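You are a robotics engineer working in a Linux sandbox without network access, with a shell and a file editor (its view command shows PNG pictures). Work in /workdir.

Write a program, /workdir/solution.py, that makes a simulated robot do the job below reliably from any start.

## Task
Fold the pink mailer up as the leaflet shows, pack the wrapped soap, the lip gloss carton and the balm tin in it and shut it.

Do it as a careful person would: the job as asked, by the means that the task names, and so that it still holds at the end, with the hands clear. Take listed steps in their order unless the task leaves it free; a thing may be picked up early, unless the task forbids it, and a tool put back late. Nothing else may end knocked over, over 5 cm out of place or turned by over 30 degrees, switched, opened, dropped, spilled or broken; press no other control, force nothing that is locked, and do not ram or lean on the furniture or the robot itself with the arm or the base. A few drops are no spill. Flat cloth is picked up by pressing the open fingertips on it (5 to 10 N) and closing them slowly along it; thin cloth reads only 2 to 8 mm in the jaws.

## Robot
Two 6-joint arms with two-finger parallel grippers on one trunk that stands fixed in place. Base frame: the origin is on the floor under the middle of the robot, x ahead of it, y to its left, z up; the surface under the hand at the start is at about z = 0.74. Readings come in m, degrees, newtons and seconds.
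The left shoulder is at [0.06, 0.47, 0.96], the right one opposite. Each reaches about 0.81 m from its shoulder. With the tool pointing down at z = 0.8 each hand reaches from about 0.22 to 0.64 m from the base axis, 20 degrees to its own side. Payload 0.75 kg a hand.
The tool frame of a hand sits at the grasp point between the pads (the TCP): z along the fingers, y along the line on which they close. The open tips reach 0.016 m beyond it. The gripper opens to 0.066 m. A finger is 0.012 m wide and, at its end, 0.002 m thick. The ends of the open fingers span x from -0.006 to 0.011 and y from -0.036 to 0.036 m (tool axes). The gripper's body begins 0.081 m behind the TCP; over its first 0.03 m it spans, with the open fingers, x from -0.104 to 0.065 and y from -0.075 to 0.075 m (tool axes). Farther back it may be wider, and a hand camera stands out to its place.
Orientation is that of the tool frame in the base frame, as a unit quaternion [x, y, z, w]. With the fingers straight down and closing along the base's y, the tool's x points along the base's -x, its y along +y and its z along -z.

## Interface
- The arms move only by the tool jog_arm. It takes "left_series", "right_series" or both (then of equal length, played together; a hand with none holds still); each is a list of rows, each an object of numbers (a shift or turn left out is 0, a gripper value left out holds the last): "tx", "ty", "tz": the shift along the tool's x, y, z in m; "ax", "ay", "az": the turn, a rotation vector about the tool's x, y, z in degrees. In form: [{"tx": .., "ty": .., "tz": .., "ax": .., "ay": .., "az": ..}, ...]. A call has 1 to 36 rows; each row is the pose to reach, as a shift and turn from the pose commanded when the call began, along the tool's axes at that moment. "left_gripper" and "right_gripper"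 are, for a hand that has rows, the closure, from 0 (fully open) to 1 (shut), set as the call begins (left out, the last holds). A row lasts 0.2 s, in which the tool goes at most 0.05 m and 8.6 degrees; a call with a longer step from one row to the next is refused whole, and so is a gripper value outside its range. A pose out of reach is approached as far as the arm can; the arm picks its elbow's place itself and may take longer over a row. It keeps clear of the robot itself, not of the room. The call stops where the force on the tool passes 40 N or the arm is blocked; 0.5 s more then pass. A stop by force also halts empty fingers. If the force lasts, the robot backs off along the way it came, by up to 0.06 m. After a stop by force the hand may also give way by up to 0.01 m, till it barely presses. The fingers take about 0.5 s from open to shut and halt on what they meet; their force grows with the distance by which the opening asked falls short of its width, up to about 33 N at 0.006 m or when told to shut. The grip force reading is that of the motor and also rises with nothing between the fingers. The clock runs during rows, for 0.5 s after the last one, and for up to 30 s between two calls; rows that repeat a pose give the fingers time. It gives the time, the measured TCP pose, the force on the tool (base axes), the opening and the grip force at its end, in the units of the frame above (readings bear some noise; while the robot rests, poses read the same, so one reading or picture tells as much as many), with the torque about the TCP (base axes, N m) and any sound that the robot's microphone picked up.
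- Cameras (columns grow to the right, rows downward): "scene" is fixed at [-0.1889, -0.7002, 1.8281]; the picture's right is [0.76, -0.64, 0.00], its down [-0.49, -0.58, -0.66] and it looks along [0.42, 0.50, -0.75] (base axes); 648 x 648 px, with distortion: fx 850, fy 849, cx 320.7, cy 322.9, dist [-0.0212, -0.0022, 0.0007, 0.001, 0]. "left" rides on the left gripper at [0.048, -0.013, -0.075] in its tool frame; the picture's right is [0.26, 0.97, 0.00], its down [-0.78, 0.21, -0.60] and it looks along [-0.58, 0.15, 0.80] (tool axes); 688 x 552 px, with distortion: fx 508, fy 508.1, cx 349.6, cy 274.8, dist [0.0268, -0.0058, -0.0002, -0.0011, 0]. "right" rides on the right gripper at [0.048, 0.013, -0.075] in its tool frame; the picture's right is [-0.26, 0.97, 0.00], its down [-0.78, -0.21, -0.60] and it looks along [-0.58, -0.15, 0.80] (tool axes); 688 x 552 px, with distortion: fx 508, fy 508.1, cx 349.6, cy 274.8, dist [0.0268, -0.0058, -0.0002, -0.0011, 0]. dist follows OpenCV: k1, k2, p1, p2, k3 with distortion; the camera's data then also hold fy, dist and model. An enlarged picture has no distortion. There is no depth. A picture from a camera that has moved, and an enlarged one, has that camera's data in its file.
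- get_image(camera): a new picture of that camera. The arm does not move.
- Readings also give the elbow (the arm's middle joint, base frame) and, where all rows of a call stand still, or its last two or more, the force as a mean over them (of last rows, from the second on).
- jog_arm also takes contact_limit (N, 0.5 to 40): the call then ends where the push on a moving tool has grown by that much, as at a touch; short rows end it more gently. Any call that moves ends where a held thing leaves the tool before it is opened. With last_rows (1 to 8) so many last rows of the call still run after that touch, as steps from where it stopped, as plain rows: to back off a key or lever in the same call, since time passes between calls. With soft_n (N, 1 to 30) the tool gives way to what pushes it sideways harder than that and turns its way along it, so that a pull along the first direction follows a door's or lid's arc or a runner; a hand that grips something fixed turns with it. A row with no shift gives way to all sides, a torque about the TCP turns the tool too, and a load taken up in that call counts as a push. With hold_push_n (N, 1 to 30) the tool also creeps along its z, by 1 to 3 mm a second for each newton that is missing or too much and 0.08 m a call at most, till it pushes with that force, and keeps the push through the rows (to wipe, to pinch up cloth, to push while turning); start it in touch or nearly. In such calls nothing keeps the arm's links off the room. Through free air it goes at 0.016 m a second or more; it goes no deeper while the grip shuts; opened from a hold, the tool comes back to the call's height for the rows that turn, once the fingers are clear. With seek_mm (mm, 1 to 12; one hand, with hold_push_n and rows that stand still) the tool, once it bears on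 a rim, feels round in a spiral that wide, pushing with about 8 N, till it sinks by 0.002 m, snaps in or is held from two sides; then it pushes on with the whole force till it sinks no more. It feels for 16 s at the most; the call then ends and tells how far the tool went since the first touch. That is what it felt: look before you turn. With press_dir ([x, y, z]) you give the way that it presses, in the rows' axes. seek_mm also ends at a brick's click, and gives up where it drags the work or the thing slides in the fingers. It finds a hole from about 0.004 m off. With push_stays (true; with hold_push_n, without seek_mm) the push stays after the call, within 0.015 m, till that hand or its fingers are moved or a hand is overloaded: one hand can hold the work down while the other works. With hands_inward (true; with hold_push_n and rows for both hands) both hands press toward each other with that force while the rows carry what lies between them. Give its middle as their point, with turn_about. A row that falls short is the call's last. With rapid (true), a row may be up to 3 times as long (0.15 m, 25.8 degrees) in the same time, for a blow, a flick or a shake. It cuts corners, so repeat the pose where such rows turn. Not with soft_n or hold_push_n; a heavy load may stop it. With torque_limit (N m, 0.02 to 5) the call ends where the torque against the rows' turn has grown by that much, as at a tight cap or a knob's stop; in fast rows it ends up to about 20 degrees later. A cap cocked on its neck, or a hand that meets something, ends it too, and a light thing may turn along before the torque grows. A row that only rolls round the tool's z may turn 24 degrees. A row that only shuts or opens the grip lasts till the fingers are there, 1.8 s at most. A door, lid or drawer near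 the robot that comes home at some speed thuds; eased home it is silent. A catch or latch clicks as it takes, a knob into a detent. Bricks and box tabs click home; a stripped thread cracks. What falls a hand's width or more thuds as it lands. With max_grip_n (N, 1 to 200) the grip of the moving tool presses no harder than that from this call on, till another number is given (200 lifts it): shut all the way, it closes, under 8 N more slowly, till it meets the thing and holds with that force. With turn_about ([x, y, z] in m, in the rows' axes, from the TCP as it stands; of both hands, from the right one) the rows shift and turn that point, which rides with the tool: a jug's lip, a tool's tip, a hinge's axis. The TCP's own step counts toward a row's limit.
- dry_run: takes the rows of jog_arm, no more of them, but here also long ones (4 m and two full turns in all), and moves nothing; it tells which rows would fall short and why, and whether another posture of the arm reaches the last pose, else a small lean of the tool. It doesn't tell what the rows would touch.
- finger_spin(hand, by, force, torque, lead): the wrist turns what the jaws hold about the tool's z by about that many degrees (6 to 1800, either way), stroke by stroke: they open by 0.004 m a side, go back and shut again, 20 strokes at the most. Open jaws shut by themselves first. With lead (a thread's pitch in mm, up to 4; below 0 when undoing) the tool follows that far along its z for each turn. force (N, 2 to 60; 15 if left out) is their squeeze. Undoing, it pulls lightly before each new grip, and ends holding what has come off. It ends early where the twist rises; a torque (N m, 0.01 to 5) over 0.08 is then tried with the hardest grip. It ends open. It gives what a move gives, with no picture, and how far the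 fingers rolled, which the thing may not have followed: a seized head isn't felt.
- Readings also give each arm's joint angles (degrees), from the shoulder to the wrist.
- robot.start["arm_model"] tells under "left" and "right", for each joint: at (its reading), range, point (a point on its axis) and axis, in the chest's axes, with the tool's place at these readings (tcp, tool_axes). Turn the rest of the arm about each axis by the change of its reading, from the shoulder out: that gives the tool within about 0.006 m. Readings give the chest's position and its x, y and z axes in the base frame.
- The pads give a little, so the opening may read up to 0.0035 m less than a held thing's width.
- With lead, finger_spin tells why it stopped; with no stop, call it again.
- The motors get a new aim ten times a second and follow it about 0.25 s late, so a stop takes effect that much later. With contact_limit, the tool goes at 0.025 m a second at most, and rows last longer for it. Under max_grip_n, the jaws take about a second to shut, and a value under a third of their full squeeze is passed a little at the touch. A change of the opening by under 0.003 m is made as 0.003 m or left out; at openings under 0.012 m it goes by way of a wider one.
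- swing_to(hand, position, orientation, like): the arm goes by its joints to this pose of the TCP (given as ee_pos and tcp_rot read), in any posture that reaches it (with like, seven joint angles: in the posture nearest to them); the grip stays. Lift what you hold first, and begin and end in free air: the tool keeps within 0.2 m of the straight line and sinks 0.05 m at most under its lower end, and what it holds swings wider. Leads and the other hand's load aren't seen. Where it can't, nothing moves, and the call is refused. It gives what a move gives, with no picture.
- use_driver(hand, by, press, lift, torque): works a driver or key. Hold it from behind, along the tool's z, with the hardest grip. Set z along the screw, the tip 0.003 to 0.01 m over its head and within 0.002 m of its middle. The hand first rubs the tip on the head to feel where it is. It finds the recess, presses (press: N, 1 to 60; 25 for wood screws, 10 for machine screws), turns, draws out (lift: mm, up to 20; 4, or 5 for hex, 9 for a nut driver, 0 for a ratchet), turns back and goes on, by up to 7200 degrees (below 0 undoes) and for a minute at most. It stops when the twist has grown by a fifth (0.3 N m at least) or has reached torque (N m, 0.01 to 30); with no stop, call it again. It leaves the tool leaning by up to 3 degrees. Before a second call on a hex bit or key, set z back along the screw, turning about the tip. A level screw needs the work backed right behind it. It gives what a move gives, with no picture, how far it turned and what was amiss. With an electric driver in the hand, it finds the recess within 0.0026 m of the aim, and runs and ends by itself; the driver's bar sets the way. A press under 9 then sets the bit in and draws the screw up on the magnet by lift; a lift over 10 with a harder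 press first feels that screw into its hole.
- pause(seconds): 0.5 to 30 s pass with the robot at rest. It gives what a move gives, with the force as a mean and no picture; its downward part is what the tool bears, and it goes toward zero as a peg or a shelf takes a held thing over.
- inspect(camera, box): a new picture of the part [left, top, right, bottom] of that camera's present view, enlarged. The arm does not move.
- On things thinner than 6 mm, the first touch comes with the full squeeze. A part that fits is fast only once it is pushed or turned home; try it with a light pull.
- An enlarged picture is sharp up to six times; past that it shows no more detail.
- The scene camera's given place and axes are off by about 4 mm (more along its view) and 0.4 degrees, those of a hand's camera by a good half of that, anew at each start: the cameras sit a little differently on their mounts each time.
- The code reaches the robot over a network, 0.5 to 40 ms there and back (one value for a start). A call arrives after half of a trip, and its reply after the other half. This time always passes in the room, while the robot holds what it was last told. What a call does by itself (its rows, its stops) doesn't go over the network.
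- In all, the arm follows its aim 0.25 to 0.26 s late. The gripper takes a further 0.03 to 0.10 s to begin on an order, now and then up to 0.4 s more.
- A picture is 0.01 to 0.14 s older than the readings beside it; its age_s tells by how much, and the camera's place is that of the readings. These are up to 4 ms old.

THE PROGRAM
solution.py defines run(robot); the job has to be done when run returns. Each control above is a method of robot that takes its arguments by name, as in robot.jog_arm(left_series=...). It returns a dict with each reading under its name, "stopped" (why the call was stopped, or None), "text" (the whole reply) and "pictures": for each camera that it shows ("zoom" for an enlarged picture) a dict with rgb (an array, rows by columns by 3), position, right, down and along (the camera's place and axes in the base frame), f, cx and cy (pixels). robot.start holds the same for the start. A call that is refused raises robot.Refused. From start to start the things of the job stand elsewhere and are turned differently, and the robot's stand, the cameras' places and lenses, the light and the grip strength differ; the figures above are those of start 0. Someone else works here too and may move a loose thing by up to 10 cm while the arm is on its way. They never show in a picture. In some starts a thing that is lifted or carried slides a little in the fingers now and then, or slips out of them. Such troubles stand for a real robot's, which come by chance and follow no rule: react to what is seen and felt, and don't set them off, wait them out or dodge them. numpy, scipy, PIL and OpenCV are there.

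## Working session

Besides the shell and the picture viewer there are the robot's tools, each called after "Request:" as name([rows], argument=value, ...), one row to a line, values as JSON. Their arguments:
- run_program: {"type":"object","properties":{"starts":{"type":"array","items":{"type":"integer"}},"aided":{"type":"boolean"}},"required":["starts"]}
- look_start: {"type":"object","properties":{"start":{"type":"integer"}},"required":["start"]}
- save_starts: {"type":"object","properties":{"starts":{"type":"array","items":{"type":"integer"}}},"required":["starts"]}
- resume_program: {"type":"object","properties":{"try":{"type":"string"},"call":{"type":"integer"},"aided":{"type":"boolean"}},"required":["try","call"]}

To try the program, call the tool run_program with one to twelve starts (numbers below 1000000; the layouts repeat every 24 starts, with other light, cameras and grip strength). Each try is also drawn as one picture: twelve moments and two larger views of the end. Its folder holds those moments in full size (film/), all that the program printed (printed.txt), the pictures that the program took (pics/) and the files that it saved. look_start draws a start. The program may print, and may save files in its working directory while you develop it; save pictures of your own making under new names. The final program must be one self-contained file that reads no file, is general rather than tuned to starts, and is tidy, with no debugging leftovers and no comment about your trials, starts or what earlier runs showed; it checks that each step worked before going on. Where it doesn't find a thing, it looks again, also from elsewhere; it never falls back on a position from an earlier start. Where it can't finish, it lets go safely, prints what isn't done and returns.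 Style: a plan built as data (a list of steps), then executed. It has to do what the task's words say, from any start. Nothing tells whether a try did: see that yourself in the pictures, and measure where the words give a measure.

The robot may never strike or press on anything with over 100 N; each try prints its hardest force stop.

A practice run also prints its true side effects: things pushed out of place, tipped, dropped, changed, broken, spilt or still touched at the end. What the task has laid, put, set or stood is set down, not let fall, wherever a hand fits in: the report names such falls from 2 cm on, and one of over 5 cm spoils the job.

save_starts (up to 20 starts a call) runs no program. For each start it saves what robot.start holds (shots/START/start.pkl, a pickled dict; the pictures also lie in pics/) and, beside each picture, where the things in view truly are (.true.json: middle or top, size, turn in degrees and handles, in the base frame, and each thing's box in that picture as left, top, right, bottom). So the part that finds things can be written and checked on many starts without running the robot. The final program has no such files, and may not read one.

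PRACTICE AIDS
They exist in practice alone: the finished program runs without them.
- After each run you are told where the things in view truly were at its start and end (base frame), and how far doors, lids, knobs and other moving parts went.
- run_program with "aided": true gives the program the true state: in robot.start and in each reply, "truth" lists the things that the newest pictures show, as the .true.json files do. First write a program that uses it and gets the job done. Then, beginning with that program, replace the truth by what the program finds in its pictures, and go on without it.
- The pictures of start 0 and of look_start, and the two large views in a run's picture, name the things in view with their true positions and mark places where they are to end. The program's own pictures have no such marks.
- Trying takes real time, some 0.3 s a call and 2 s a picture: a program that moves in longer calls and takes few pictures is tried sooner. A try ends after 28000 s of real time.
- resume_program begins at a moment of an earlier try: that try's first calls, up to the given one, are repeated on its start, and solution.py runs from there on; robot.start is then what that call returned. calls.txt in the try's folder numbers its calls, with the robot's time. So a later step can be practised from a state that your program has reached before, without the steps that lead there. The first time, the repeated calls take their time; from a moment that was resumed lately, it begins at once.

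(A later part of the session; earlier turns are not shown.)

View /workdir/out/m.png

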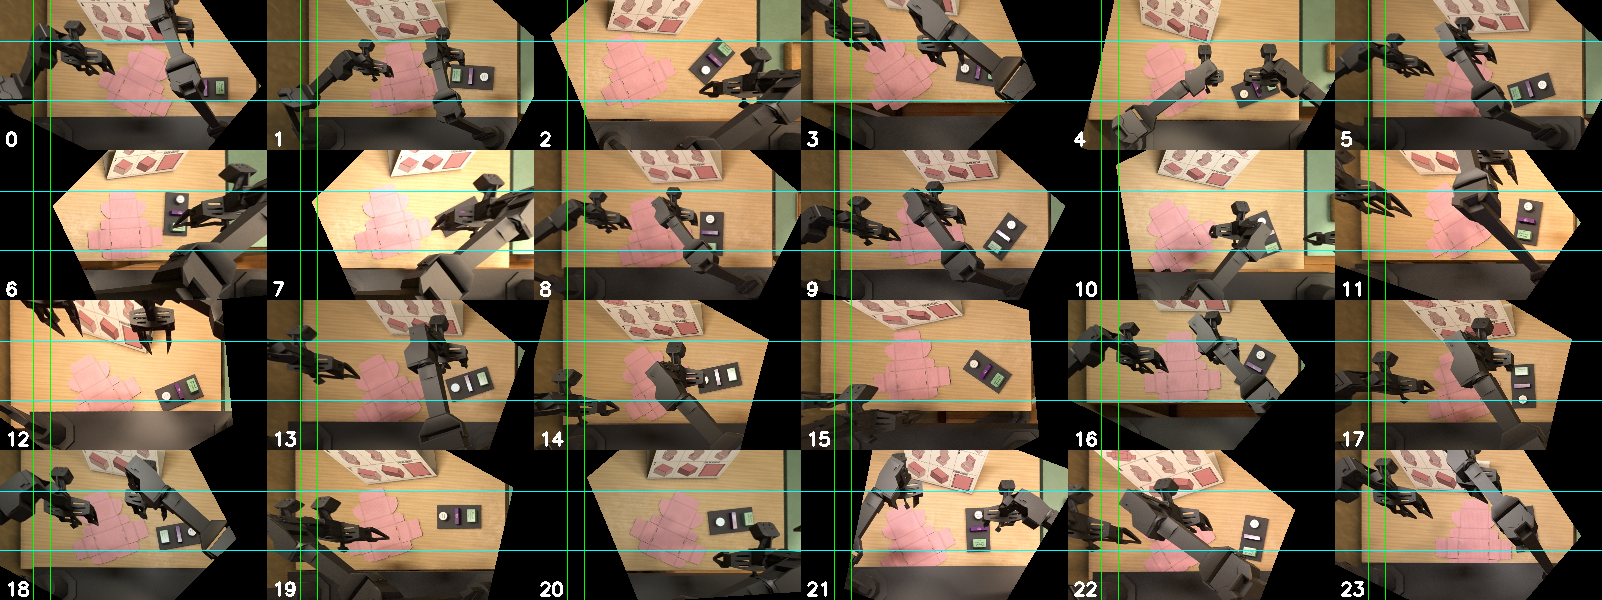

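```bash
cd /workdir; wc -l src/* dev/*; cat src/10_geometry.py src/20_arm.py
```

```text
   92 src/10_geometry.py
  309 src/20_arm.py
   90 src/30_camera.py
  125 src/40_blank.py
   46 src/45_mailer.py
   56 src/50_survey.py
  125 src/55_job.py
  388 src/60_steps.py
  121 dev/base0.py
   81 dev/coll.py
   37 dev/dry.py
  238 dev/harness.py
   17 dev/lib.py
    3 dev/mk.sh
   12 dev/mont.py
   18 dev/plot.py
   19 dev/rect.py
   66 dev/vis0.py
 1843 total
import re

import cv2
import numpy as np
from scipy import ndimage
from scipy.optimize import least_squares
from scipy.spatial.transform import Rotation

# Lengths are in metres and angles in degrees unless a name says otherwise.
MM = 0.001
TABLE = 0.74
HANDS = ("left", "right")
EX, EY, EZ = np.eye(3)


class Trouble(Exception):
    """A step that could not be done."""


# ---------------------------------------------------------------- geometry

def unit(v):
    v = np.asarray(v, float)
    return v / np.linalg.norm(v)


def turn(axis, degrees):
    return cv2.Rodrigues(np.asarray(axis, float) * np.radians(degrees))[0]


def pose(R, p=(0, 0, 0)):
    T = np.eye(4)
    T[:3, :3], T[:3, 3] = R, p
    return T


def shift(x=0.0, y=0.0, z=0.0):
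    return pose(np.eye(3), (x, y, z))


def flat(x, y, yaw, z=0.0):
    return pose(turn(EZ, yaw), (x, y, z))


def yaw_of(T):
    return np.degrees(np.arctan2(T[1, 0], T[0, 0]))


def inv(T):
    return pose(T[:3, :3].T, -T[:3, :3].T @ T[:3, 3])


def apply(T, points):
    return np.asarray(points, float) @ T[:3, :3].T + T[:3, 3]


def twist(x):
    """The pose of a shift (m) and a rotation vector (radians)."""
    return pose(cv2.Rodrigues(np.array(x[3:6], float))[0], x[:3])


def rotvec(R):
    return Rotation.from_matrix(R[:3, :3]).as_rotvec()


def apart(A, B):
    """Distance and angle between two poses."""
    cosine = (np.trace(A[:3, :3].T @ B[:3, :3]) - 1) / 2
    return np.linalg.norm(A[:3, 3] - B[:3, 3]), np.degrees(np.arccos(np.clip(cosine, -1, 1)))


def blend(A, B, s):
    R = A[:3, :3] @ cv2.Rodrigues(rotvec(A[:3, :3].T @ B[:3, :3]) * s)[0]
    return pose(R, A[:3, 3] * (1 - s) + B[:3, 3] * s)


def wrap(degrees, period=360):
    return (degrees + period / 2) % period - period / 2


def soften(r):
    """Residuals under a Cauchy loss."""
    return np.sign(r) * np.sqrt(np.log1p(r * r))


def facing(heading, tilt, roll=0.0):
    """Tool axes: fingers tilted from straight down toward a heading, then rolled.

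    With no roll the jaws close along a level line and the camera is underneath."""
    return turn(EZ, heading) @ turn(EY, 180 - tilt) @ turn(EZ, roll)


# ---------------------------------------------------------------- one arm

UPPER_ARM, FOREARM, WRIST_TO_TCP, ELBOW_BEND = 0.3059, 0.3, 0.1997, 11.23
JOINT_LOW = np.array([-172, -100, 16, -165, -100, -162.0])
JOINT_HIGH = np.array([172, 67.5, 172, 165, 122, 162.0])
JOINT_FRICTION = np.array([0.15, 0.57, 0.4, 0.13, 0.25, 0.1])    # degrees of lag
JOINT_DRAG = np.array([0.0, 0.09, 0.0, 0.0, 0.0, 0.0])           # more lag, per N m of weight
JOINT_SAG = np.array([0.0, 0.215, 0.12, 0.4, 0.4, 0.0])          # degrees per N m of weight
JOINT_GIVE = np.array([0.4, 0.19, 0.15, 0.6, 0.6, 2.0])          # degrees per N m of push
FULL_OPENING = 0.066
TIP_X, TIP_Z = 0.0032, 0.0159


def tip(finger=0, opening=FULL_OPENING):
    """The end of a finger (-1 or 1 along the tool's y; 0 is between them), in tool axes."""
    return np.array([TIP_X, finger * opening / 2, TIP_Z])


class Arm:
    """Kinematics of an arm, with what has been learnt of its offsets and friction."""

    push = np.zeros(3)                     # the force that the fingertips are to press with

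    def __init__(self, name):
        self.name = name
        self.sense = -1 if name == "left" else 1
        self.shoulder = np.array([0.06, -0.47 * self.sense, 0.96])
        self.offset = np.zeros(6)          # true joint angles less their readings
        self.camera = np.eye(4)            # the camera's true pose in the tool frame
        self.bias = np.zeros((2, 6))       # lag that the model misses, going down and up
        self.lead = np.zeros(6)            # the way that each joint was last driven
        self.joints = self.aim = self.command = None
        self.opening = FULL_OPENING

    def chain(self, q):
        """The joints' axes, points on them and the tool's pose."""
        R1 = turn(EZ, self.sense * q[0])
        elbow = self.shoulder + R1 @ turn(EY, q[1] + ELBOW_BEND)[:, 2] * UPPER_ARM
        R2 = R1 @ turn(EY, q[1] + q[2])
        wrist = elbow + R2[:, 2] * FOREARM
        R3 = R2 @ turn(EZ, self.sense * q[3])
        R = R3 @ turn(EY, q[4]) @ turn(EZ, self.sense * q[5])
        axes = np.array([self.sense * EZ, R1[:, 1], R1[:, 1],
                         self.sense * R2[:, 2], R3[:, 1], self.sense * R[:, 2]])
        points = np.array([self.shoulder, self.shoulder, elbow, wrist, wrist, wrist])
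        return axes, points, pose(R, wrist + R[:, 2] * WRIST_TO_TCP)

    def tool(self, q=None):
        return self.chain(self.joints if q is None else q)[2]

    def jacobian(self, q):
        """Shift of the TCP for a degree of each joint."""
        axes, points, T = self.chain(q)
        return np.cross(axes, T[:3, 3] - points).T * np.radians(1)

    def solve(self, T):
        """Joint angles for a tool pose, or None where it is out of reach."""
        w = T[:3, 3] - WRIST_TO_TCP * T[:3, 2] - self.shoulder
        d = np.linalg.norm(w)
        if not 0.05 < d < UPPER_ARM + FOREARM:
            return None
        heading = np.degrees(np.arctan2(w[1], w[0]))
        bend = np.degrees(np.arccos((d * d - UPPER_ARM ** 2 - FOREARM ** 2) / (2 * UPPER_ARM * FOREARM)))
        lean = np.degrees(np.arctan2(np.hypot(w[0], w[1]), w[2])
                          - np.arccos((d * d + UPPER_ARM ** 2 - FOREARM ** 2) / (2 * UPPER_ARM * d)))
        R = (turn(EZ, heading) @ turn(EY, lean + bend)).T @ T[:3, :3]
        roll, pitch, spin = np.degrees([np.arctan2(R[1, 2], R[0, 2]), np.arccos(np.clip(R[2, 2], -1, 1)),
                                        np.arctan2(R[2, 1], -R[2, 0])])
        return np.array([self.sense * heading, lean - ELBOW_BEND, bend + ELBOW_BEND,
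                         self.sense * roll, pitch, self.sense * spin])

    def margin(self, T):
        """Degrees that a pose leaves to the joints' limits and to a straight wrist."""
        q = self.solve(T)
        if q is None:
            return -90.0
        q = q - self.offset
        return min((q - JOINT_LOW).min(), (JOINT_HIGH - q).min(), q[4] - 8)

    def weight_torque(self, q):
        axes, points, T = self.chain(q)
        masses = ((0.79, 0.3 * points[1] + 0.7 * points[2], 1), (0.73, (points[2] + points[3]) / 2, 2),
                  (0.115, points[3] + 0.04 * T[:3, 2], 4), (0.6, apply(T, (-0.015, 0, -0.1)), 5))
        torque = np.zeros(6)
        for mass, centre, last in masses:
            lever = centre - points[:last + 1]
            torque[:last + 1] += 9.81 * mass * (lever[:, 0] * axes[:last + 1, 1] - lever[:, 1] * axes[:last + 1, 0])
        return torque

    def order(self, q, lead):
        """The pose to command for the joints to come to rest at q when driven the ways of lead."""
        up = (lead + 1) / 2
        weight = self.weight_torque(q)
        lag = JOINT_SAG * weight - (JOINT_FRICTION + JOINT_DRAG * abs(weight)) * lead
        lag += self.bias[0] * (1 - up) + self.bias[1] * up - JOINT_GIVE * np.degrees(self.jacobian(q).T @ self.push)
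        return self.tool(q - self.offset - lag)

    def read(self, reply):
        """Take the joints from a reply, refined by the finer reading of the TCP."""
        q = np.array(reply[self.name + "_joint angles"], float)[[0, 1, 3, 4, 5, 6]]
        J = self.jacobian(q)
        miss = np.array(reply[self.name + "_ee_pos"]) - self.tool(q)[:3, 3]
        q += J.T @ np.linalg.solve(J @ J.T + np.eye(3) * (0.12 * MM / 0.05) ** 2, miss)
        self.joints = q + self.offset
        self.opening = reply[self.name + "_opening"]

    def rest(self):
        """The robot holds the arm where it is read."""
        self.command = self.tool(self.joints - self.offset)
        self.aim, self.lead, self.push = self.joints.copy(), np.zeros(6), np.zeros(3)

    def learn(self, moved):
        """Take up the lag seen after a move through free air."""
        for j in np.flatnonzero((abs(self.lead) > 0.99) & moved):
            self.bias[int(self.lead[j] > 0), j] += np.clip(0.85 * (self.joints[j] - self.aim[j]), -0.5, 0.5)
        self.bias = np.clip(self.bias, -0.8, 0.8)


# ---------------------------------------------------------------- both arms

class Rig:
    """Moves both arms along paths of true tool poses."""

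    def __init__(self, robot):
        self.robot, self.clicks = robot, 0
        self.arms = {name: Arm(name) for name in HANDS}
        self.note(robot.start)
        for arm in self.arms.values():
            arm.rest()
            arm.camera = inv(arm.command) @ camera_pose(robot.start["pictures"][arm.name])

    def note(self, reply):
        self.reply = reply
        self.clicks += sum(line.count("click") for line in reply.get("text", "").splitlines() if line.startswith("heard"))
        for arm in self.arms.values():
            arm.read(reply)

    def anchor(self, names=HANDS):
        """Make the commanded poses known."""
        for arm in (self.arms[name] for name in names):
            self.note(self.robot.swing_to(
                hand=arm.name, position=arm.command[:3, 3].tolist(),
                orientation=Rotation.from_matrix(arm.command[:3, :3]).as_quat().tolist()))

    def picture(self, camera):
        return self.robot.get_image(camera=camera)["pictures"][camera]

    def send(self, orders, jaws, **options):
        """Play commanded poses; tell whether they ran to their end."""
        while any(orders.values()):
            call, played = dict(options), 36
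            for name, poses in orders.items():
                steps = [inv(self.arms[name].command) @ T for T in poses[:played]]
                call[name + "_series"] = [
                    dict(zip(("tx", "ty", "tz", "ax", "ay", "az"), [*S[:3, 3].tolist(), *np.degrees(rotvec(S)).tolist()]))
                    for S in steps]
                if name in jaws:
                    call[name + "_gripper"] = float(np.clip(1 - jaws[name] / FULL_OPENING, 0, 1))
            self.note(self.robot.jog_arm(**call))
            stop = self.reply["stopped"] or ""
            if "held thing left" in stop:
                row = re.search(r"row (\d+)", stop)
                played = min(int(row.group(1)) if row else 1, len(steps))
                orders = self.rejoin({name: poses[played - 1:] for name, poses in orders.items()})
            elif "commanded pose is now the measured" in stop:
                idle = {name: [arm.command] for name, arm in self.arms.items() if name not in orders and arm.push.any()}
                rows = self.rejoin(idle, moved=[name for name in HANDS if name not in idle])
                if idle:
                    self.send({name: rows[name] for name in idle}, {})
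                return False
            elif "out of reach" in self.reply["text"]:
                self.recover(orders)
                return False
            else:
                for name, poses in orders.items():
                    self.arms[name].command = poses[:played][-1]
                orders = {name: poses[played:] for name, poses in orders.items()}
        return True

    def rejoin(self, rest, moved=()):
        """After a stop, the orders that lead both hands back to the rest of their way."""
        kept = {arm: (arm.aim, arm.lead, arm.push) for name, arm in self.arms.items() if name not in moved}
        count = max([1, *map(len, rest.values())])
        rest = {name: rest.get(name, [arm.command] * count) for name, arm in self.arms.items()}
        self.recover(HANDS)
        for arm, state in kept.items():
            arm.aim, arm.lead, arm.push = state
        orders = {name: [arm.command] for name, arm in self.arms.items()}
        self.extend(orders, {name: poses[0] for name, poses in rest.items()})
        return {name: orders[name][1:] + rest[name][1:] for name in HANDS}

    def recover(self, names):
        """After a stop, take up from where the hands are."""
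        for arm in (self.arms[name] for name in names):
            arm.rest()
            arm.command = arm.order(arm.aim, arm.lead)
        try:
            self.anchor(names)
        except self.robot.Refused:
            for name in names:
                self.arms[name].rest()

    def play(self, tracks, jaws=None, pushes=None, wait=0, free=False, **options):
        """Follow rows of true joint angles, leading each joint by its friction."""
        jaws, pushes = jaws or {}, pushes or {}
        arms = [self.arms[name] for name in set(tracks) | set(jaws)]
        count = max([len(rows) for rows in tracks.values()] + [1])
        before = {arm.name: arm.joints.copy() for arm in arms}
        orders = {arm.name: [arm.command] for arm in arms}
        for k in range(count):
            goals, leads = {}, {}
            for arm in arms:
                rows = tracks.get(arm.name, [arm.aim])
                goals[arm] = rows[min(k, len(rows) - 1)]
                leads[arm] = np.clip(arm.lead + (goals[arm] - arm.aim) / 0.04, -1, 1)
            if any(abs(leads[arm] - arm.lead)[1:3].max() > 1 for arm in arms):
                self.extend(orders, {arm.name: arm.order(arm.aim, leads[arm]) for arm in arms})
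            for arm in arms:
                arm.bias *= np.exp(-abs(goals[arm] - arm.aim) / 25)
                arm.aim, arm.lead = goals[arm], leads[arm]
                arm.push = pushes[arm.name][k] if arm.name in pushes else arm.push
            self.extend(orders, {arm.name: arm.order(arm.aim, arm.lead) for arm in arms})
        done = self.send({name: poses[1:] + poses[-1:] * wait for name, poses in orders.items()}, jaws, **options)
        if done and free:
            for arm in arms:
                arm.learn(abs(arm.joints - before[arm.name]) > 0.15)
        return done

    @staticmethod
    def extend(orders, poses):
        """Add one pose for each hand, in as many rows as the longest step needs."""
        gaps = [apart(orders[name][-1], T) for name, T in poses.items()]
        count = int(max(max(d / 0.047, a / 8.0) for d, a in gaps)) + 1
        for name, T in poses.items():
            last = orders[name][-1]
            orders[name] += [blend(last, T, (k + 1) / count) for k in range(count)]

    def reach(self, name, T):
        q = self.arms[name].solve(T)
        if q is None:
            raise Trouble(f"a pose is out of the {name} hand's reach")
        return q

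    def line(self, ways, speed=0.05, forces=None, **options):
        """Go straight through the poses given for each hand, pushing with the forces given for them."""
        ways = {name: [way] if isinstance(way, np.ndarray) else list(way) for name, way in ways.items()}
        at = {name: self.arms[name].tool(self.arms[name].aim) for name in ways}
        tracks, pushes = {name: [] for name in ways}, {name: [self.arms[name].push] for name in forces or {}}
        for k in range(max(map(len, ways.values()))):
            to = {name: way[min(k, len(way) - 1)] for name, way in ways.items()}
            longest = max(max(d, a * 0.0015) for d, a in (apart(at[name], to[name]) for name in ways))
            count = int(longest / (0.2 * speed) + 0.8) or 1
            for name in ways:
                tracks[name] += [self.reach(name, blend(at[name], to[name], (i + 1) / count)) for i in range(count)]
            for name, rows in pushes.items():
                rows += list(np.linspace(rows[-1], forces[name][k], count + 1)[1:])
            at = to
        return self.play(tracks, pushes={name: rows[1:] for name, rows in pushes.items()}, **options)

    def glide(self, ways, **options):
        """Go through the poses given for each hand by turning the joints evenly."""
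        ways = {name: [way] if isinstance(way, np.ndarray) else list(way) for name, way in ways.items()}
        at = {name: self.arms[name].aim for name in ways}
        tracks = {name: [] for name in ways}
        legs = max(map(len, ways.values()))
        for k in range(legs):
            to = {name: self.reach(name, way[min(k, len(way) - 1)]) for name, way in ways.items()}
            count = int(max((abs(to[name] - at[name]) / (3.5, 3.5, 4.5, 6, 6, 7)).max() for name in ways)) + 1
            shares = list((np.arange(count) + 1) / count)
            if k == legs - 1:
                shares[-1:] = [1 - 0.4 / count, 1 - 0.1 / count, 1]
            for name in ways:
                tracks[name] += [at[name] + (to[name] - at[name]) * s for s in shares]
            at = to
        return self.play(tracks, **{"free": True, **options})

    def settle(self, *names, within=0.6 * MM):
        """Correct hands that stand in free air until they are where they were sent."""
        for _ in range(4):
            orders = {}
            for arm in (self.arms[name] for name in names):
                miss, J = arm.aim - arm.joints, arm.jacobian(arm.aim)
                if np.linalg.norm(J @ miss) > within:
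                    wrong = np.linalg.norm(J, axis=0) * abs(miss) > within / 3
                    arm.lead[wrong] = np.sign(miss[wrong])
                    orders[arm.name] = wrong
            if not orders:
                return
            self.play({name: [self.arms[name].aim] for name in orders})
            for name, wrong in orders.items():
                self.arms[name].learn(wrong)

    def press(self, forces):
        """Have hands that touch something press down on it from where they are."""
        orders = {}
        for name, force in forces.items():
            arm = self.arms[name]
            first, start = arm.push, arm.tool(arm.aim)
            start[2, 3] = arm.tool()[2, 3]
            arm.aim, orders[name] = self.reach(name, start), []
            for share in (0.25, 0.5, 0.75, 1, 1):
                arm.push = first * (1 - share) - EZ * force * share
                orders[name].append(arm.order(arm.aim, arm.lead))
        return self.send(orders, {})

    def jaws(self, openings, wait=3, **options):
        return self.play({}, jaws=openings, wait=wait, **options)
```

```bash
cd /workdir; cat src/30_camera.py src/40_blank.py src/45_mailer.py src/50_survey.py
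```

```text
# ---------------------------------------------------------------- cameras

def camera_pose(picture):
    R = np.column_stack([picture["right"], picture["down"], picture["along"]])
    return pose(Rotation.from_matrix(R).as_matrix(), picture["position"])


def pixels(picture, points):
    """Where points, given in the camera's axes, lie in the picture."""
    depth = np.maximum(points[..., 2], 1e-3)
    x, y = points[..., 0] / depth, points[..., 1] / depth
    if picture.get("dist") is not None:
        k1, k2, p1, p2, _ = picture["dist"]
        r2 = np.minimum(x * x + y * y, 2)
        gain = 1 + k1 * r2 + k2 * r2 * r2
        x, y = (x * gain + 2 * p1 * x * y + p2 * (r2 + 2 * x * x),
                y * gain + p1 * (r2 + 2 * y * y) + 2 * p2 * x * y)
    return np.stack([picture["cx"] + picture["f"] * x, picture["cy"] + picture.get("fy", picture["f"]) * y], -1)


def sample(image, at):
    at = np.clip(at, -1e4, 1e4).astype(np.float32)
    return cv2.remap(image, at[..., 0], at[..., 1], cv2.INTER_LINEAR, borderMode=cv2.BORDER_REPLICATE)


def in_view(picture, at, border=3):
    height, width = picture["rgb"].shape[:2]
    return (at[..., 0] > border) & (at[..., 0] < width - 1 - border) & \
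        (at[..., 1] > border) & (at[..., 1] < height - 1 - border)


def edge_normals(picture, T, points, along, inside):
    """Picture places of edge points and the normals there that lead away from the inside points."""
    at = pixels(picture, apply(T, points))
    tangent = pixels(picture, apply(T, points + 1e-4 * along)) - at
    normal = tangent[:, ::-1] * (1, -1) / (np.linalg.norm(tangent, axis=1, keepdims=True) + 1e-12)
    return at, normal * np.sign(((at - pixels(picture, apply(T, inside))) * normal).sum(1, keepdims=True))


def finger_outline():
    """Points, directions and inner points of the open fingers' ends as the hand's camera sees them."""
    points, along = [], []
    for side in (-1, 1):
        for share, back in zip(np.linspace(0.15, 0.85, 8), np.linspace(2, 16, 8)):
            points += [(8.05 - 9.67 * share, side * 33, 15.9),
                       (-1.62 - 0.352 * back, side * (33 + 0.095 * back), 15.9 - back),
                       (8.05 + 0.209 * back, side * (35.9 + 0.408 * back), 15.9 - back)]
            along += [(1, 0, 0), (-0.352, side * 0.095, -1), (0.209, side * 0.408, -1)]
    points = np.array(points) * MM
    return points, np.array(along, float), np.sign(points) * (0, 0.034, 0) + (0.002, 0, 0.006)


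def fit_mount(pictures, camera):
    """The camera's pose in the tool frame, from where the open fingers show in its pictures."""
    points, along, inside = finger_outline()
    greys = [cv2.GaussianBlur(p["rgb"].astype(np.float32).mean(2), (0, 0), 0.8) for p in pictures]
    x = np.zeros(6)
    for span in (40, 25, 12, 6, 3):
        at, normal = edge_normals(pictures[0], inv(camera @ twist(x)), points, along, inside)
        steps = np.arange(-span, span + 0.01, 0.25)
        rise = 0
        for grey in greys:
            profile = sample(grey, at[:, None] + steps[:, None] * normal[:, None])
            rise += ndimage.gaussian_filter1d(profile, 3, order=1) / (ndimage.minimum_filter1d(profile, 25) + 40)
        seen = at + steps[rise.argmax(1), None] * normal

        def misses(x):
            across = ((pixels(pictures[0], apply(inv(camera @ twist(x)), points)) - seen) * normal).sum(1)
            return np.r_[soften(across / max(span / 6, 0.5)), x[:3] / 0.0025, x[3:] / 0.004]
        x = least_squares(misses, x, x_scale=0.003).x
    return camera @ twist(x)


def pink_map(picture):
    """A picture that is positive on the pink card, and the brightness as a share of the card's."""
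    if "pink" not in picture:
        smooth = cv2.GaussianBlur(picture["rgb"].astype(np.float32), (0, 0), 0.8) + 8
        red, green, blue = np.moveaxis(smooth, 2, 0)
        hue, light = np.log(blue / green) + 0.9 * np.log(red / green), smooth.max(2)
        lit = light > 0.35 * np.percentile(light, 80)
        wood = min(np.percentile(hue[lit], 15), -0.12)
        rosy = lit & (hue > max(wood + 0.3, 0.05))
        card = np.median(hue[rosy]) if rosy.sum() > 500 else 0.27
        light /= np.median(light[rosy]) if rosy.sum() > 500 else 200
        picture["hue"] = ((hue - wood) / (card - wood)).astype(np.float32)
        picture["light"] = light
        picture["pink"] = np.minimum(picture["hue"] - 0.6, light - 0.55).astype(np.float32)
    return picture["pink"], picture["light"]


# ---------------------------------------------------------------- the flat blank
# The mailer's frame lies on the table under the middle of its floor: x (u) runs to the
# right along the front wall, y (v) toward the lid.

CARD = 3 * MM
HALF_OUTLINE = np.array([
    (0, -111), (6, -113), (9.5, -117), (11, -122), (90.6, -122), (90.6, -120.4), (120, -118.4), (145, -104.8),
    (145, -66.4), (141.4, -62.4), (141.4, -60.5), (156.4, -60.5), (156.4, -56.4), (224.4, -53.2), (224.4, -42),
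    (227.5, -40), (227.5, -22), (224.4, -20), (224.4, 20), (227.5, 22), (227.5, 40), (224.4, 42), (224.4, 53.2),
    (156.4, 56.4), (156.4, 60.5), (141.4, 60.5), (141.4, 62.4), (145, 66.4), (145, 104.4), (120, 118.2),
    (90.6, 120.2), (90.6, 122.6), (82, 122.6), (82, 125), (91, 126.6), (100, 131), (108.4, 137), (116.4, 144.6),
    (124.4, 154.4), (130.4, 162.6), (136, 173), (136, 211.6), (82, 230), (82, 237.2), (77.4, 237.2), (77.4, 273),
    (75.4, 281.6), (70.4, 288.8), (63.6, 293), (57, 294), (0, 294)]) * MM
OUTLINE = np.vstack([HALF_OUTLINE[:-1], (HALF_OUTLINE * (-1, 1))[:0:-1]])
SLOTS = [(np.array([(-2.3, -12.3), (-2.3, 12.3), (2.3, 12.3), (2.3, -12.3)]) + (u, v)) * MM
         for u in (-86.9, 86.9) for v in (-31, 31)]


def along_polygon(polygon, step, shortest=4 * MM):
    """Points spread over a polygon's sides, and the sides' directions."""
    points, along = [], []
    for a, b in zip(polygon, np.roll(polygon, -1, 0)):
        length = np.linalg.norm(b - a)
        if length >= shortest:
            count = max(1, int(length / step))
            points += [a + (b - a) * (k + 0.5) / count for k in range(count)]
            along += [(b - a) / length] * count
    return np.array(points), np.array(along)


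def blank_edges():
    parts = [along_polygon(OUTLINE, 4 * MM)] + [along_polygon(slot, 8 * MM) for slot in SLOTS]
    points, along = (np.vstack(rows) for rows in zip(*parts))
    points, along = np.insert(points, 2, CARD, 1), np.insert(along, 2, 0, 1)
    return points, along, points + np.cross(EZ, along) * MM


def match_blank(picture, T, span):
    """Find the blank's edges near where they would be with the blank at T in the camera's axes."""
    pink, light = pink_map(picture)
    points, along, inside = blank_edges()
    at, normal = edge_normals(picture, T, points, along, inside)
    steps = np.arange(-span, span + 0.01, 0.5 if span < 12 else 1)
    profile = sample(pink, at[:, None] + steps[:, None] * normal[:, None])
    leaves = (profile[:, :-1] > 0) & (profile[:, 1:] <= 0)
    where = steps[:-1] + (steps[1] - steps[0]) * profile[:, :-1] / np.where(leaves, -np.diff(profile), 1)
    if span > 8:
        leaves &= sample(light, at[:, None] + (where + 14)[..., None] * normal[:, None]) > 0.3
    nearest = np.arange(len(at)), np.where(leaves, abs(where), 1e9).argmin(1)
    found = leaves[nearest] & in_view(picture, at) & (apply(T, points)[:, 2] > 0.03)
    return points[found], (at + where[nearest][:, None] * normal)[found], normal[found]


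def blank_misses(picture, T, match):
    points, seen, normal = match
    return ((pixels(picture, apply(T, points)) - seen) * normal).sum(1)


def fit_blank(picture, guess, slack=(0.02, 0.1), spans=(70, 50, 35, 20, 10, 5, 3)):
    """The blank's pose in the camera's axes, and the edges that agree with it."""
    x = np.zeros(6)
    for span in spans:
        match = match_blank(picture, twist(x) @ guess, span)
        x = least_squares(lambda x: np.r_[soften(blank_misses(picture, twist(x) @ guess, match) / max(span / 6, 0.6)),
                                          x[:3] / slack[0], x[3:] / slack[1]],
                          x, max_nfev=15, x_scale=[0.01] * 3 + [0.05] * 3).x
    T = twist(x) @ guess
    good = abs(blank_misses(picture, T, match)) < 1.2
    return T, tuple(part[good] for part in match)


def table_view(picture, image, step=0.004, z=TABLE):
    """An image of a fixed camera, seen from straight above: rows along x, columns along y."""
    x, y = np.meshgrid(np.arange(0, 0.9, step), np.arange(-0.65, 0.7, step), indexing="ij")
    at = pixels(picture, apply(inv(camera_pose(picture)), np.stack([x, y, np.full_like(x, z)], -1)))
    return sample(image, at), in_view(picture, at, 0), (0, -0.65)


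def find_blank(picture):
    """The flat blank's pose on the table in the scene picture, and the share of it that shows."""
    step = 0.004
    pink, light = pink_map(picture)
    score = np.where(pink > 0, 1.0, np.where((picture["hue"] < 0.35) & (light > 0.4), -1.0, 0)).astype(np.float32)
    view, shown, corner = table_view(picture, score, step)
    view = cv2.copyMakeBorder(view * shown, 85, 85, 85, 85, cv2.BORDER_CONSTANT)
    best = (-1e9,)
    for yaw in range(-180, 180, 3):
        shape = np.zeros((171, 171), np.float32)
        corners = (OUTLINE @ turn(EZ, yaw)[:2, :2].T / step + 85)[:, ::-1]
        cv2.fillPoly(shape, [np.round(corners * 16).astype(np.int32)], 1, shift=4)
        fit = cv2.matchTemplate(view, 2 * shape - cv2.dilate(shape, np.ones((9, 9))), cv2.TM_CCORR) / shape.sum()
        row, column = np.unravel_index(fit.argmax(), fit.shape)
        best = max(best, (fit.max(), corner[0] + row * step, corner[1] + column * step, yaw))
    x, seeing = np.array(best[1:]), inv(camera_pose(picture))
    for span in (10, 6, 4, 3):
        match = match_blank(picture, seeing @ flat(*x, TABLE), span)
        if len(match[0]) < 30:
            return flat(*x, TABLE), 0.0
        x = least_squares(lambda x: soften(blank_misses(picture, seeing @ flat(*x, TABLE), match)),
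                          x, x_scale=(0.01, 0.01, 3)).x
    return flat(*x, TABLE), (abs(blank_misses(picture, seeing @ flat(*x, TABLE), match)) < 1.5).sum() / len(blank_edges()[0])


def calibrate(arms, views, guess):
    """Joint offsets of both arms and the blank's pose, from hand pictures of the flat blank.

    A view is an arm, its joint readings, and the blank's pose in that camera with its edges."""
    start = np.r_[guess[:2, 3], yaw_of(guess), TABLE]

    def misses(x, floor):
        out = [(x[:4] - start) / (0.012, 0.012, 1.5, 0.002), (x[4:].reshape(2, 6) / (2, 1.5, 1.5, 4, 4, 4)).ravel()]
        for arm, readings, seen, match in views:
            offset = x[4:10] if arm.name == "left" else x[10:]
            error = inv(seen) @ inv(arm.tool(readings + offset) @ arm.camera) @ flat(*x[:4])
            points = match[0]
            middle = points.mean(0)
            out.append(soften(np.r_[(apply(error, middle) - middle) / 0.0012, rotvec(error) / 0.004] / floor) * floor)
        return np.concatenate(out)
    x = np.r_[start, arms["left"].offset, arms["right"].offset]
    for floor in (20, 4, 2):
        x = least_squares(misses, x, args=(floor,), x_scale=np.r_[0.01, 0.01, 1, 0.01, np.ones(12)]).x
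    spread = np.sqrt(np.mean(misses(x, 2)[16:] ** 2))
    return flat(*x[:4]), {"left": x[4:10], "right": x[10:]}, spread


# ---------------------------------------------------------------- the mailer's panels

def both_halves(half):
    return half + [(-u, v) for u, v in half[::-1] if u]


def panel_table():
    """For each panel: its parent, a point of its crease, the way out from it, and its outline (mm, laid flat)."""
    table = {
        "floor": (None, (0, 0), (0, 0), both_halves([(94, -59.5), (94, 59.5)])),
        "front wall": ("floor", (0, -59.5), (0, -1),
                       both_halves([(0, -111), (6, -113), (9.5, -117), (11, -122), (90.6, -122), (90.6, -59.5)])),
        "back wall": ("floor", (0, 59.5), (0, 1), both_halves([(90.6, 59.5), (90.6, 122.5), (82, 122.5)])),
        "lid": ("back wall", (0, 122.5), (0, 1), both_halves([(82, 122.5), (82, 230), (82, 237), (77.4, 237)])),
        "tuck flap": ("lid", (0, 237), (0, 1), both_halves(
            [(77.4, 237), (77.4, 273), (75.4, 281.6), (70.4, 288.8), (63.6, 293), (57, 294)]))}
    ear = [(90.6, 62.4), (141.4, 62.4), (145, 66.4), (145, 104.6), (120, 118.3), (90.6, 120.3)]
    for side, sense in (("left", -1), ("right", 1)):
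        for name, parent, crease, outline in (
                ("front ear", "front wall", 90.6, [(u, -v) for u, v in ear[::-1]]),
                ("back ear", "back wall", 90.6, ear),
                ("outer wall", "floor", 94, [(94, -60.5), (157, -60.5), (157, -56.4), (157, 56.4), (157, 60.5), (94, 60.5)]),
                ("wall top", side + " outer wall", 157, [(157, -56.4), (164, -56.1), (164, 56.1), (157, 56.4)]),
                ("inner wall", side + " wall top", 164, [
                    (164, -56.1), (224.4, -53.2), (224.4, -42), (227.5, -40), (227.5, -22), (224.4, -20), (224.4, 20),
                    (227.5, 22), (227.5, 40), (224.4, 42), (224.4, 53.2), (164, 56.1)]),
                ("lid wing", "lid", 82, [(82, 125), (91, 126.6), (100, 131), (108.4, 137), (116.4, 144.6), (124.4, 154.4),
                                         (130.4, 162.6), (136, 173), (136, 211.6), (82, 230)])):
            table[f"{side} {name}"] = (parent, (sense * crease, 0), (sense, 0), [(sense * u, v) for u, v in outline[::sense]])
    return {name: (parent, np.array([*point, 1.5]) * MM, np.array([*out, 0.0]), np.array(outline) * MM)
            for name, (parent, point, out, outline) in table.items()}


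PANELS = panel_table()


def panel_poses(angles):
    """For each panel, the pose that takes it from the flat blank to its folded place."""
    poses = {}
    for name, (parent, point, out, _) in PANELS.items():
        if parent is None:
            poses[name] = np.eye(4)
        else:
            R = turn(np.cross(out, EZ), angles.get(name, 0.0))
            poses[name] = poses[parent] @ pose(R, point - R @ point)
    return poses
# ---------------------------------------------------------------- getting to know the place

def parked(name):
    return pose(facing(0, 0), (0.32, 0.47 if name == "left" else -0.42, 1.0))


def survey_poses(arm, blank):
    """Poses of varied wrist angles from which a hand's camera sees the flat blank."""
    poses = []
    for swing, tilt, roll, u, v in ((-35, 35, -80, 0.08, 0.04), (-30, 20, -30, 0.02, -0.02), (0, 5, 10, 0.08, 0.1),
                                    (25, 40, 20, 0.04, 0.06), (35, 30, 80, 0.1, 0.02), (0, 35, 110, 0.06, 0.05)):
        target = apply(blank, (arm.sense * u, v, 0))
        bearing = np.degrees(np.arctan2(*(target - arm.shoulder)[1::-1]))
        options = []
        for more_tilt in (0, 10, 20, 30):
            for share in (1, 0.7, 0.4):
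                R = facing(bearing + arm.sense * swing * share, tilt + more_tilt, arm.sense * roll * share)
                sight = R @ arm.camera[:3, 2]
                for distance in (0.22, 0.28, 0.36, 0.45):
                    T = pose(R, target - distance * sight - R @ arm.camera[:3, 3])
                    body = apply(T, [(0, 0, 0.016), (0, 0.08, -0.08), (0, -0.08, -0.08), (-0.11, 0, -0.1), (0.07, 0, -0.08)])
                    if arm.margin(T) > 8 and body[:, 2].min() > TABLE + 0.07 and body[:, 0].max() < 0.58 and \
                            (body[body[:, 0] < 0.23, 2] > 0.9).all():
                        options.append((more_tilt / 10 + 4 * (1 - share) + distance * 10, T))
        if options:
            poses.append(min(options, key=lambda option: option[0])[1])
    return poses


def survey(rig):
    """Find the flat blank and calibrate both arms and their cameras on it."""
    rig.anchor()
    rig.glide({name: parked(name) for name in HANDS})
    scene = rig.picture("scene")
    blank, share = find_blank(scene)
    if share < 0.2:
        raise Trouble("the flat mailer was not found")
    views = []
    for name, arm in rig.arms.items():
        pictures, error = [], np.eye(4)
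        for T in survey_poses(arm, blank):
            rig.glide({name: T})
            picture = rig.picture(name)
            seen, match = fit_blank(picture, inv(arm.tool() @ arm.camera) @ blank)
            pictures.append(picture)
            if len(match[0]) > 60:
                views.append((arm, arm.joints - arm.offset, seen, match))
        arm.camera = fit_mount(pictures, arm.camera)
        rig.glide({name: parked(name)})
    blank, offsets, spread = calibrate(rig.arms, views, blank)
    for name, arm in rig.arms.items():
        change = offsets[name] - arm.offset
        arm.offset, arm.aim, arm.joints = offsets[name], arm.aim + change, arm.joints + change
    return blank, scene, views, spread
```

```bash
cd /workdir; cat src/55_job.py
```

```text
# ---------------------------------------------------------------- poses at the mailer
# From here on, places on the mailer are given in mm in its own frame.

def between(x, table):
    """A row of a table, interpolated at x in its first column."""
    table = np.array(table, float)
    return [np.interp(x, table[:, 0], column) for column in table.T[1:]]


def tip_corners(finger, opening):
    return np.array([(x, side * (opening / 2 + y), TIP_Z) for x in (-0.0016, 0.008) for y in (0, 0.0025)
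                     for side in ((finger,) if finger else (-1, 1))])


def fingertip(point, R, finger=0, opening=0.0, toward=-EZ):
    """The tool pose in which a fingertip, coming in the given direction, just touches a point."""
    corners = tip_corners(finger, opening * MM)
    middle = corners.mean(0)
    return pose(R, np.array(point) * MM - R @ middle - toward * ((corners - middle) @ R.T @ toward).max())


def pushing(panel, angles, spot, R, finger=0, opening=0.0, gap=0.0):
    """The tool pose with a fingertip on a panel's outer face, and the way that it pushes."""
    T = panel_poses(angles)[panel]
    return fingertip(apply(T, np.array([*spot, -gap]) * MM) / MM, R, finger, opening, T[:3, 2]), T[:3, 2]


def pinching(panel, angles, along, height, roll, lean=0.0):
    """The tool pose with a panel between the jaws, their tips at a height above its crease."""
    _, point, out, _ = PANELS[panel]
    R = turn(EZ, lean) @ facing(np.degrees(np.arctan2(-out[1], -out[0])), 90, roll)
    tips = point + (out * height + abs(out[[1, 0, 2]]) * along) * MM
    return panel_poses(angles)[panel] @ pose(R, tips - R @ tip(0))


def rocked(degrees):
    """The mailer's pose when it is tipped back about the crease of its back wall."""
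    R, point = turn(EX, -degrees), np.array([0, 0.0595, 0])
    return pose(R, point - R @ point)


def up(mm):
    return shift(z=mm * MM)


def back(T, mm):
    """A tool pose drawn back along the fingers."""
    return T @ shift(z=-mm * MM)


class Job:
    """The rig, what is known of the mailer, and moves given in the mailer's frame."""

    def __init__(self, rig):
        self.rig = rig
        self.box, self.rock = None, 0.0
        self.angles = {name: 0.0 for name in PANELS if name != "floor"}

    def place(self, station):
        return flat(*station, self.box[2, 3])

    def look_closely(self, hand):
        """Refine the flat blank's place with a hand's camera."""
        arm, picture = self.rig.arms[hand], self.rig.picture(hand)
        camera = arm.tool() @ arm.camera
        seen, match = fit_blank(picture, inv(camera) @ self.box, slack=(0.003, 0.01), spans=(35, 20, 10, 5, 3))
        if len(match[0]) > 25:
            seen, middle = camera @ seen, match[0].mean(0)
            turned = flat(0, 0, yaw_of(seen), self.box[2, 3])
            self.box = shift(*(apply(seen, middle) - apply(turned, middle))[:2]) @ turned

    def confirm(self):
        pass

    def at(self, hand):
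        arm = self.rig.arms[hand]
        return inv(self.box) @ arm.tool(arm.aim)

    def bearing(self, hand, u=0, v=0):
        """The heading from a hand's shoulder to a place."""
        way = apply(self.box, (u * MM, v * MM, 0)) - self.rig.arms[hand].shoulder
        return np.degrees(np.arctan2(way[1], way[0])) - yaw_of(self.box)

    def glide(self, hand, *poses, opening=None, **options):
        jaws = {} if opening is None else {hand: opening * MM}
        return self.rig.glide({hand: [self.box @ T for T in poses]}, jaws=jaws, **options)

    def move(self, ways, forces=None, **options):
        forces = {hand: np.broadcast_to(rows, (len(ways[hand]), 3)) @ self.box[:3, :3].T for hand, rows in (forces or {}).items()}
        return self.rig.line({hand: [self.box @ T for T in way] for hand, way in ways.items()}, forces=forces, **options)

    def line(self, hand, *poses, forces=None, opening=None, **options):
        jaws = {} if opening is None else {hand: opening * MM}
        return self.move({hand: poses}, None if forces is None else {hand: forces}, jaws=jaws, **options)

    def jaws(self, hand, opening, **options):
        return self.rig.jaws({hand: opening * MM}, **options)

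    def push_through(self, hand, contacts, force, speed=0.07):
        """Follow contacts (a pose and the way that it pushes), allowing for the card's force."""
        return self.line(hand, *[T for T, _ in contacts], forces=[way * force for _, way in contacts], speed=speed)

    def hold_down(self, hand, spot, R, force):
        """Pin the mailer to the table with shut fingers."""
        self.glide(hand, fingertip((*spot, 100), R), fingertip((*spot, 40), R), opening=0)
        self.line(hand, fingertip((*spot, 9), R), free=True)
        self.line(hand, fingertip((*spot, -1), R), speed=0.02)
        self.rig.press({hand: force})

    def let_up(self, hand, height=100):
        self.line(hand, up(4) @ self.at(hand), up(height) @ self.at(hand), forces=np.zeros(3), speed=0.12)

    def grip(self, hand, force):
        """Shut the jaws until they stand still, and tell their opening."""
        arm, before = self.rig.arms[hand], np.inf
        while before - arm.opening > MM:
            before = arm.opening
            self.jaws(hand, 0, max_grip_n=force, wait=4)
        return arm.opening / MM

    def park(self, *hands):
        self.rig.glide({hand: parked(hand) for hand in hands})

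    def wait(self, seconds):
        self.rig.note(self.rig.robot.pause(seconds=seconds))
```

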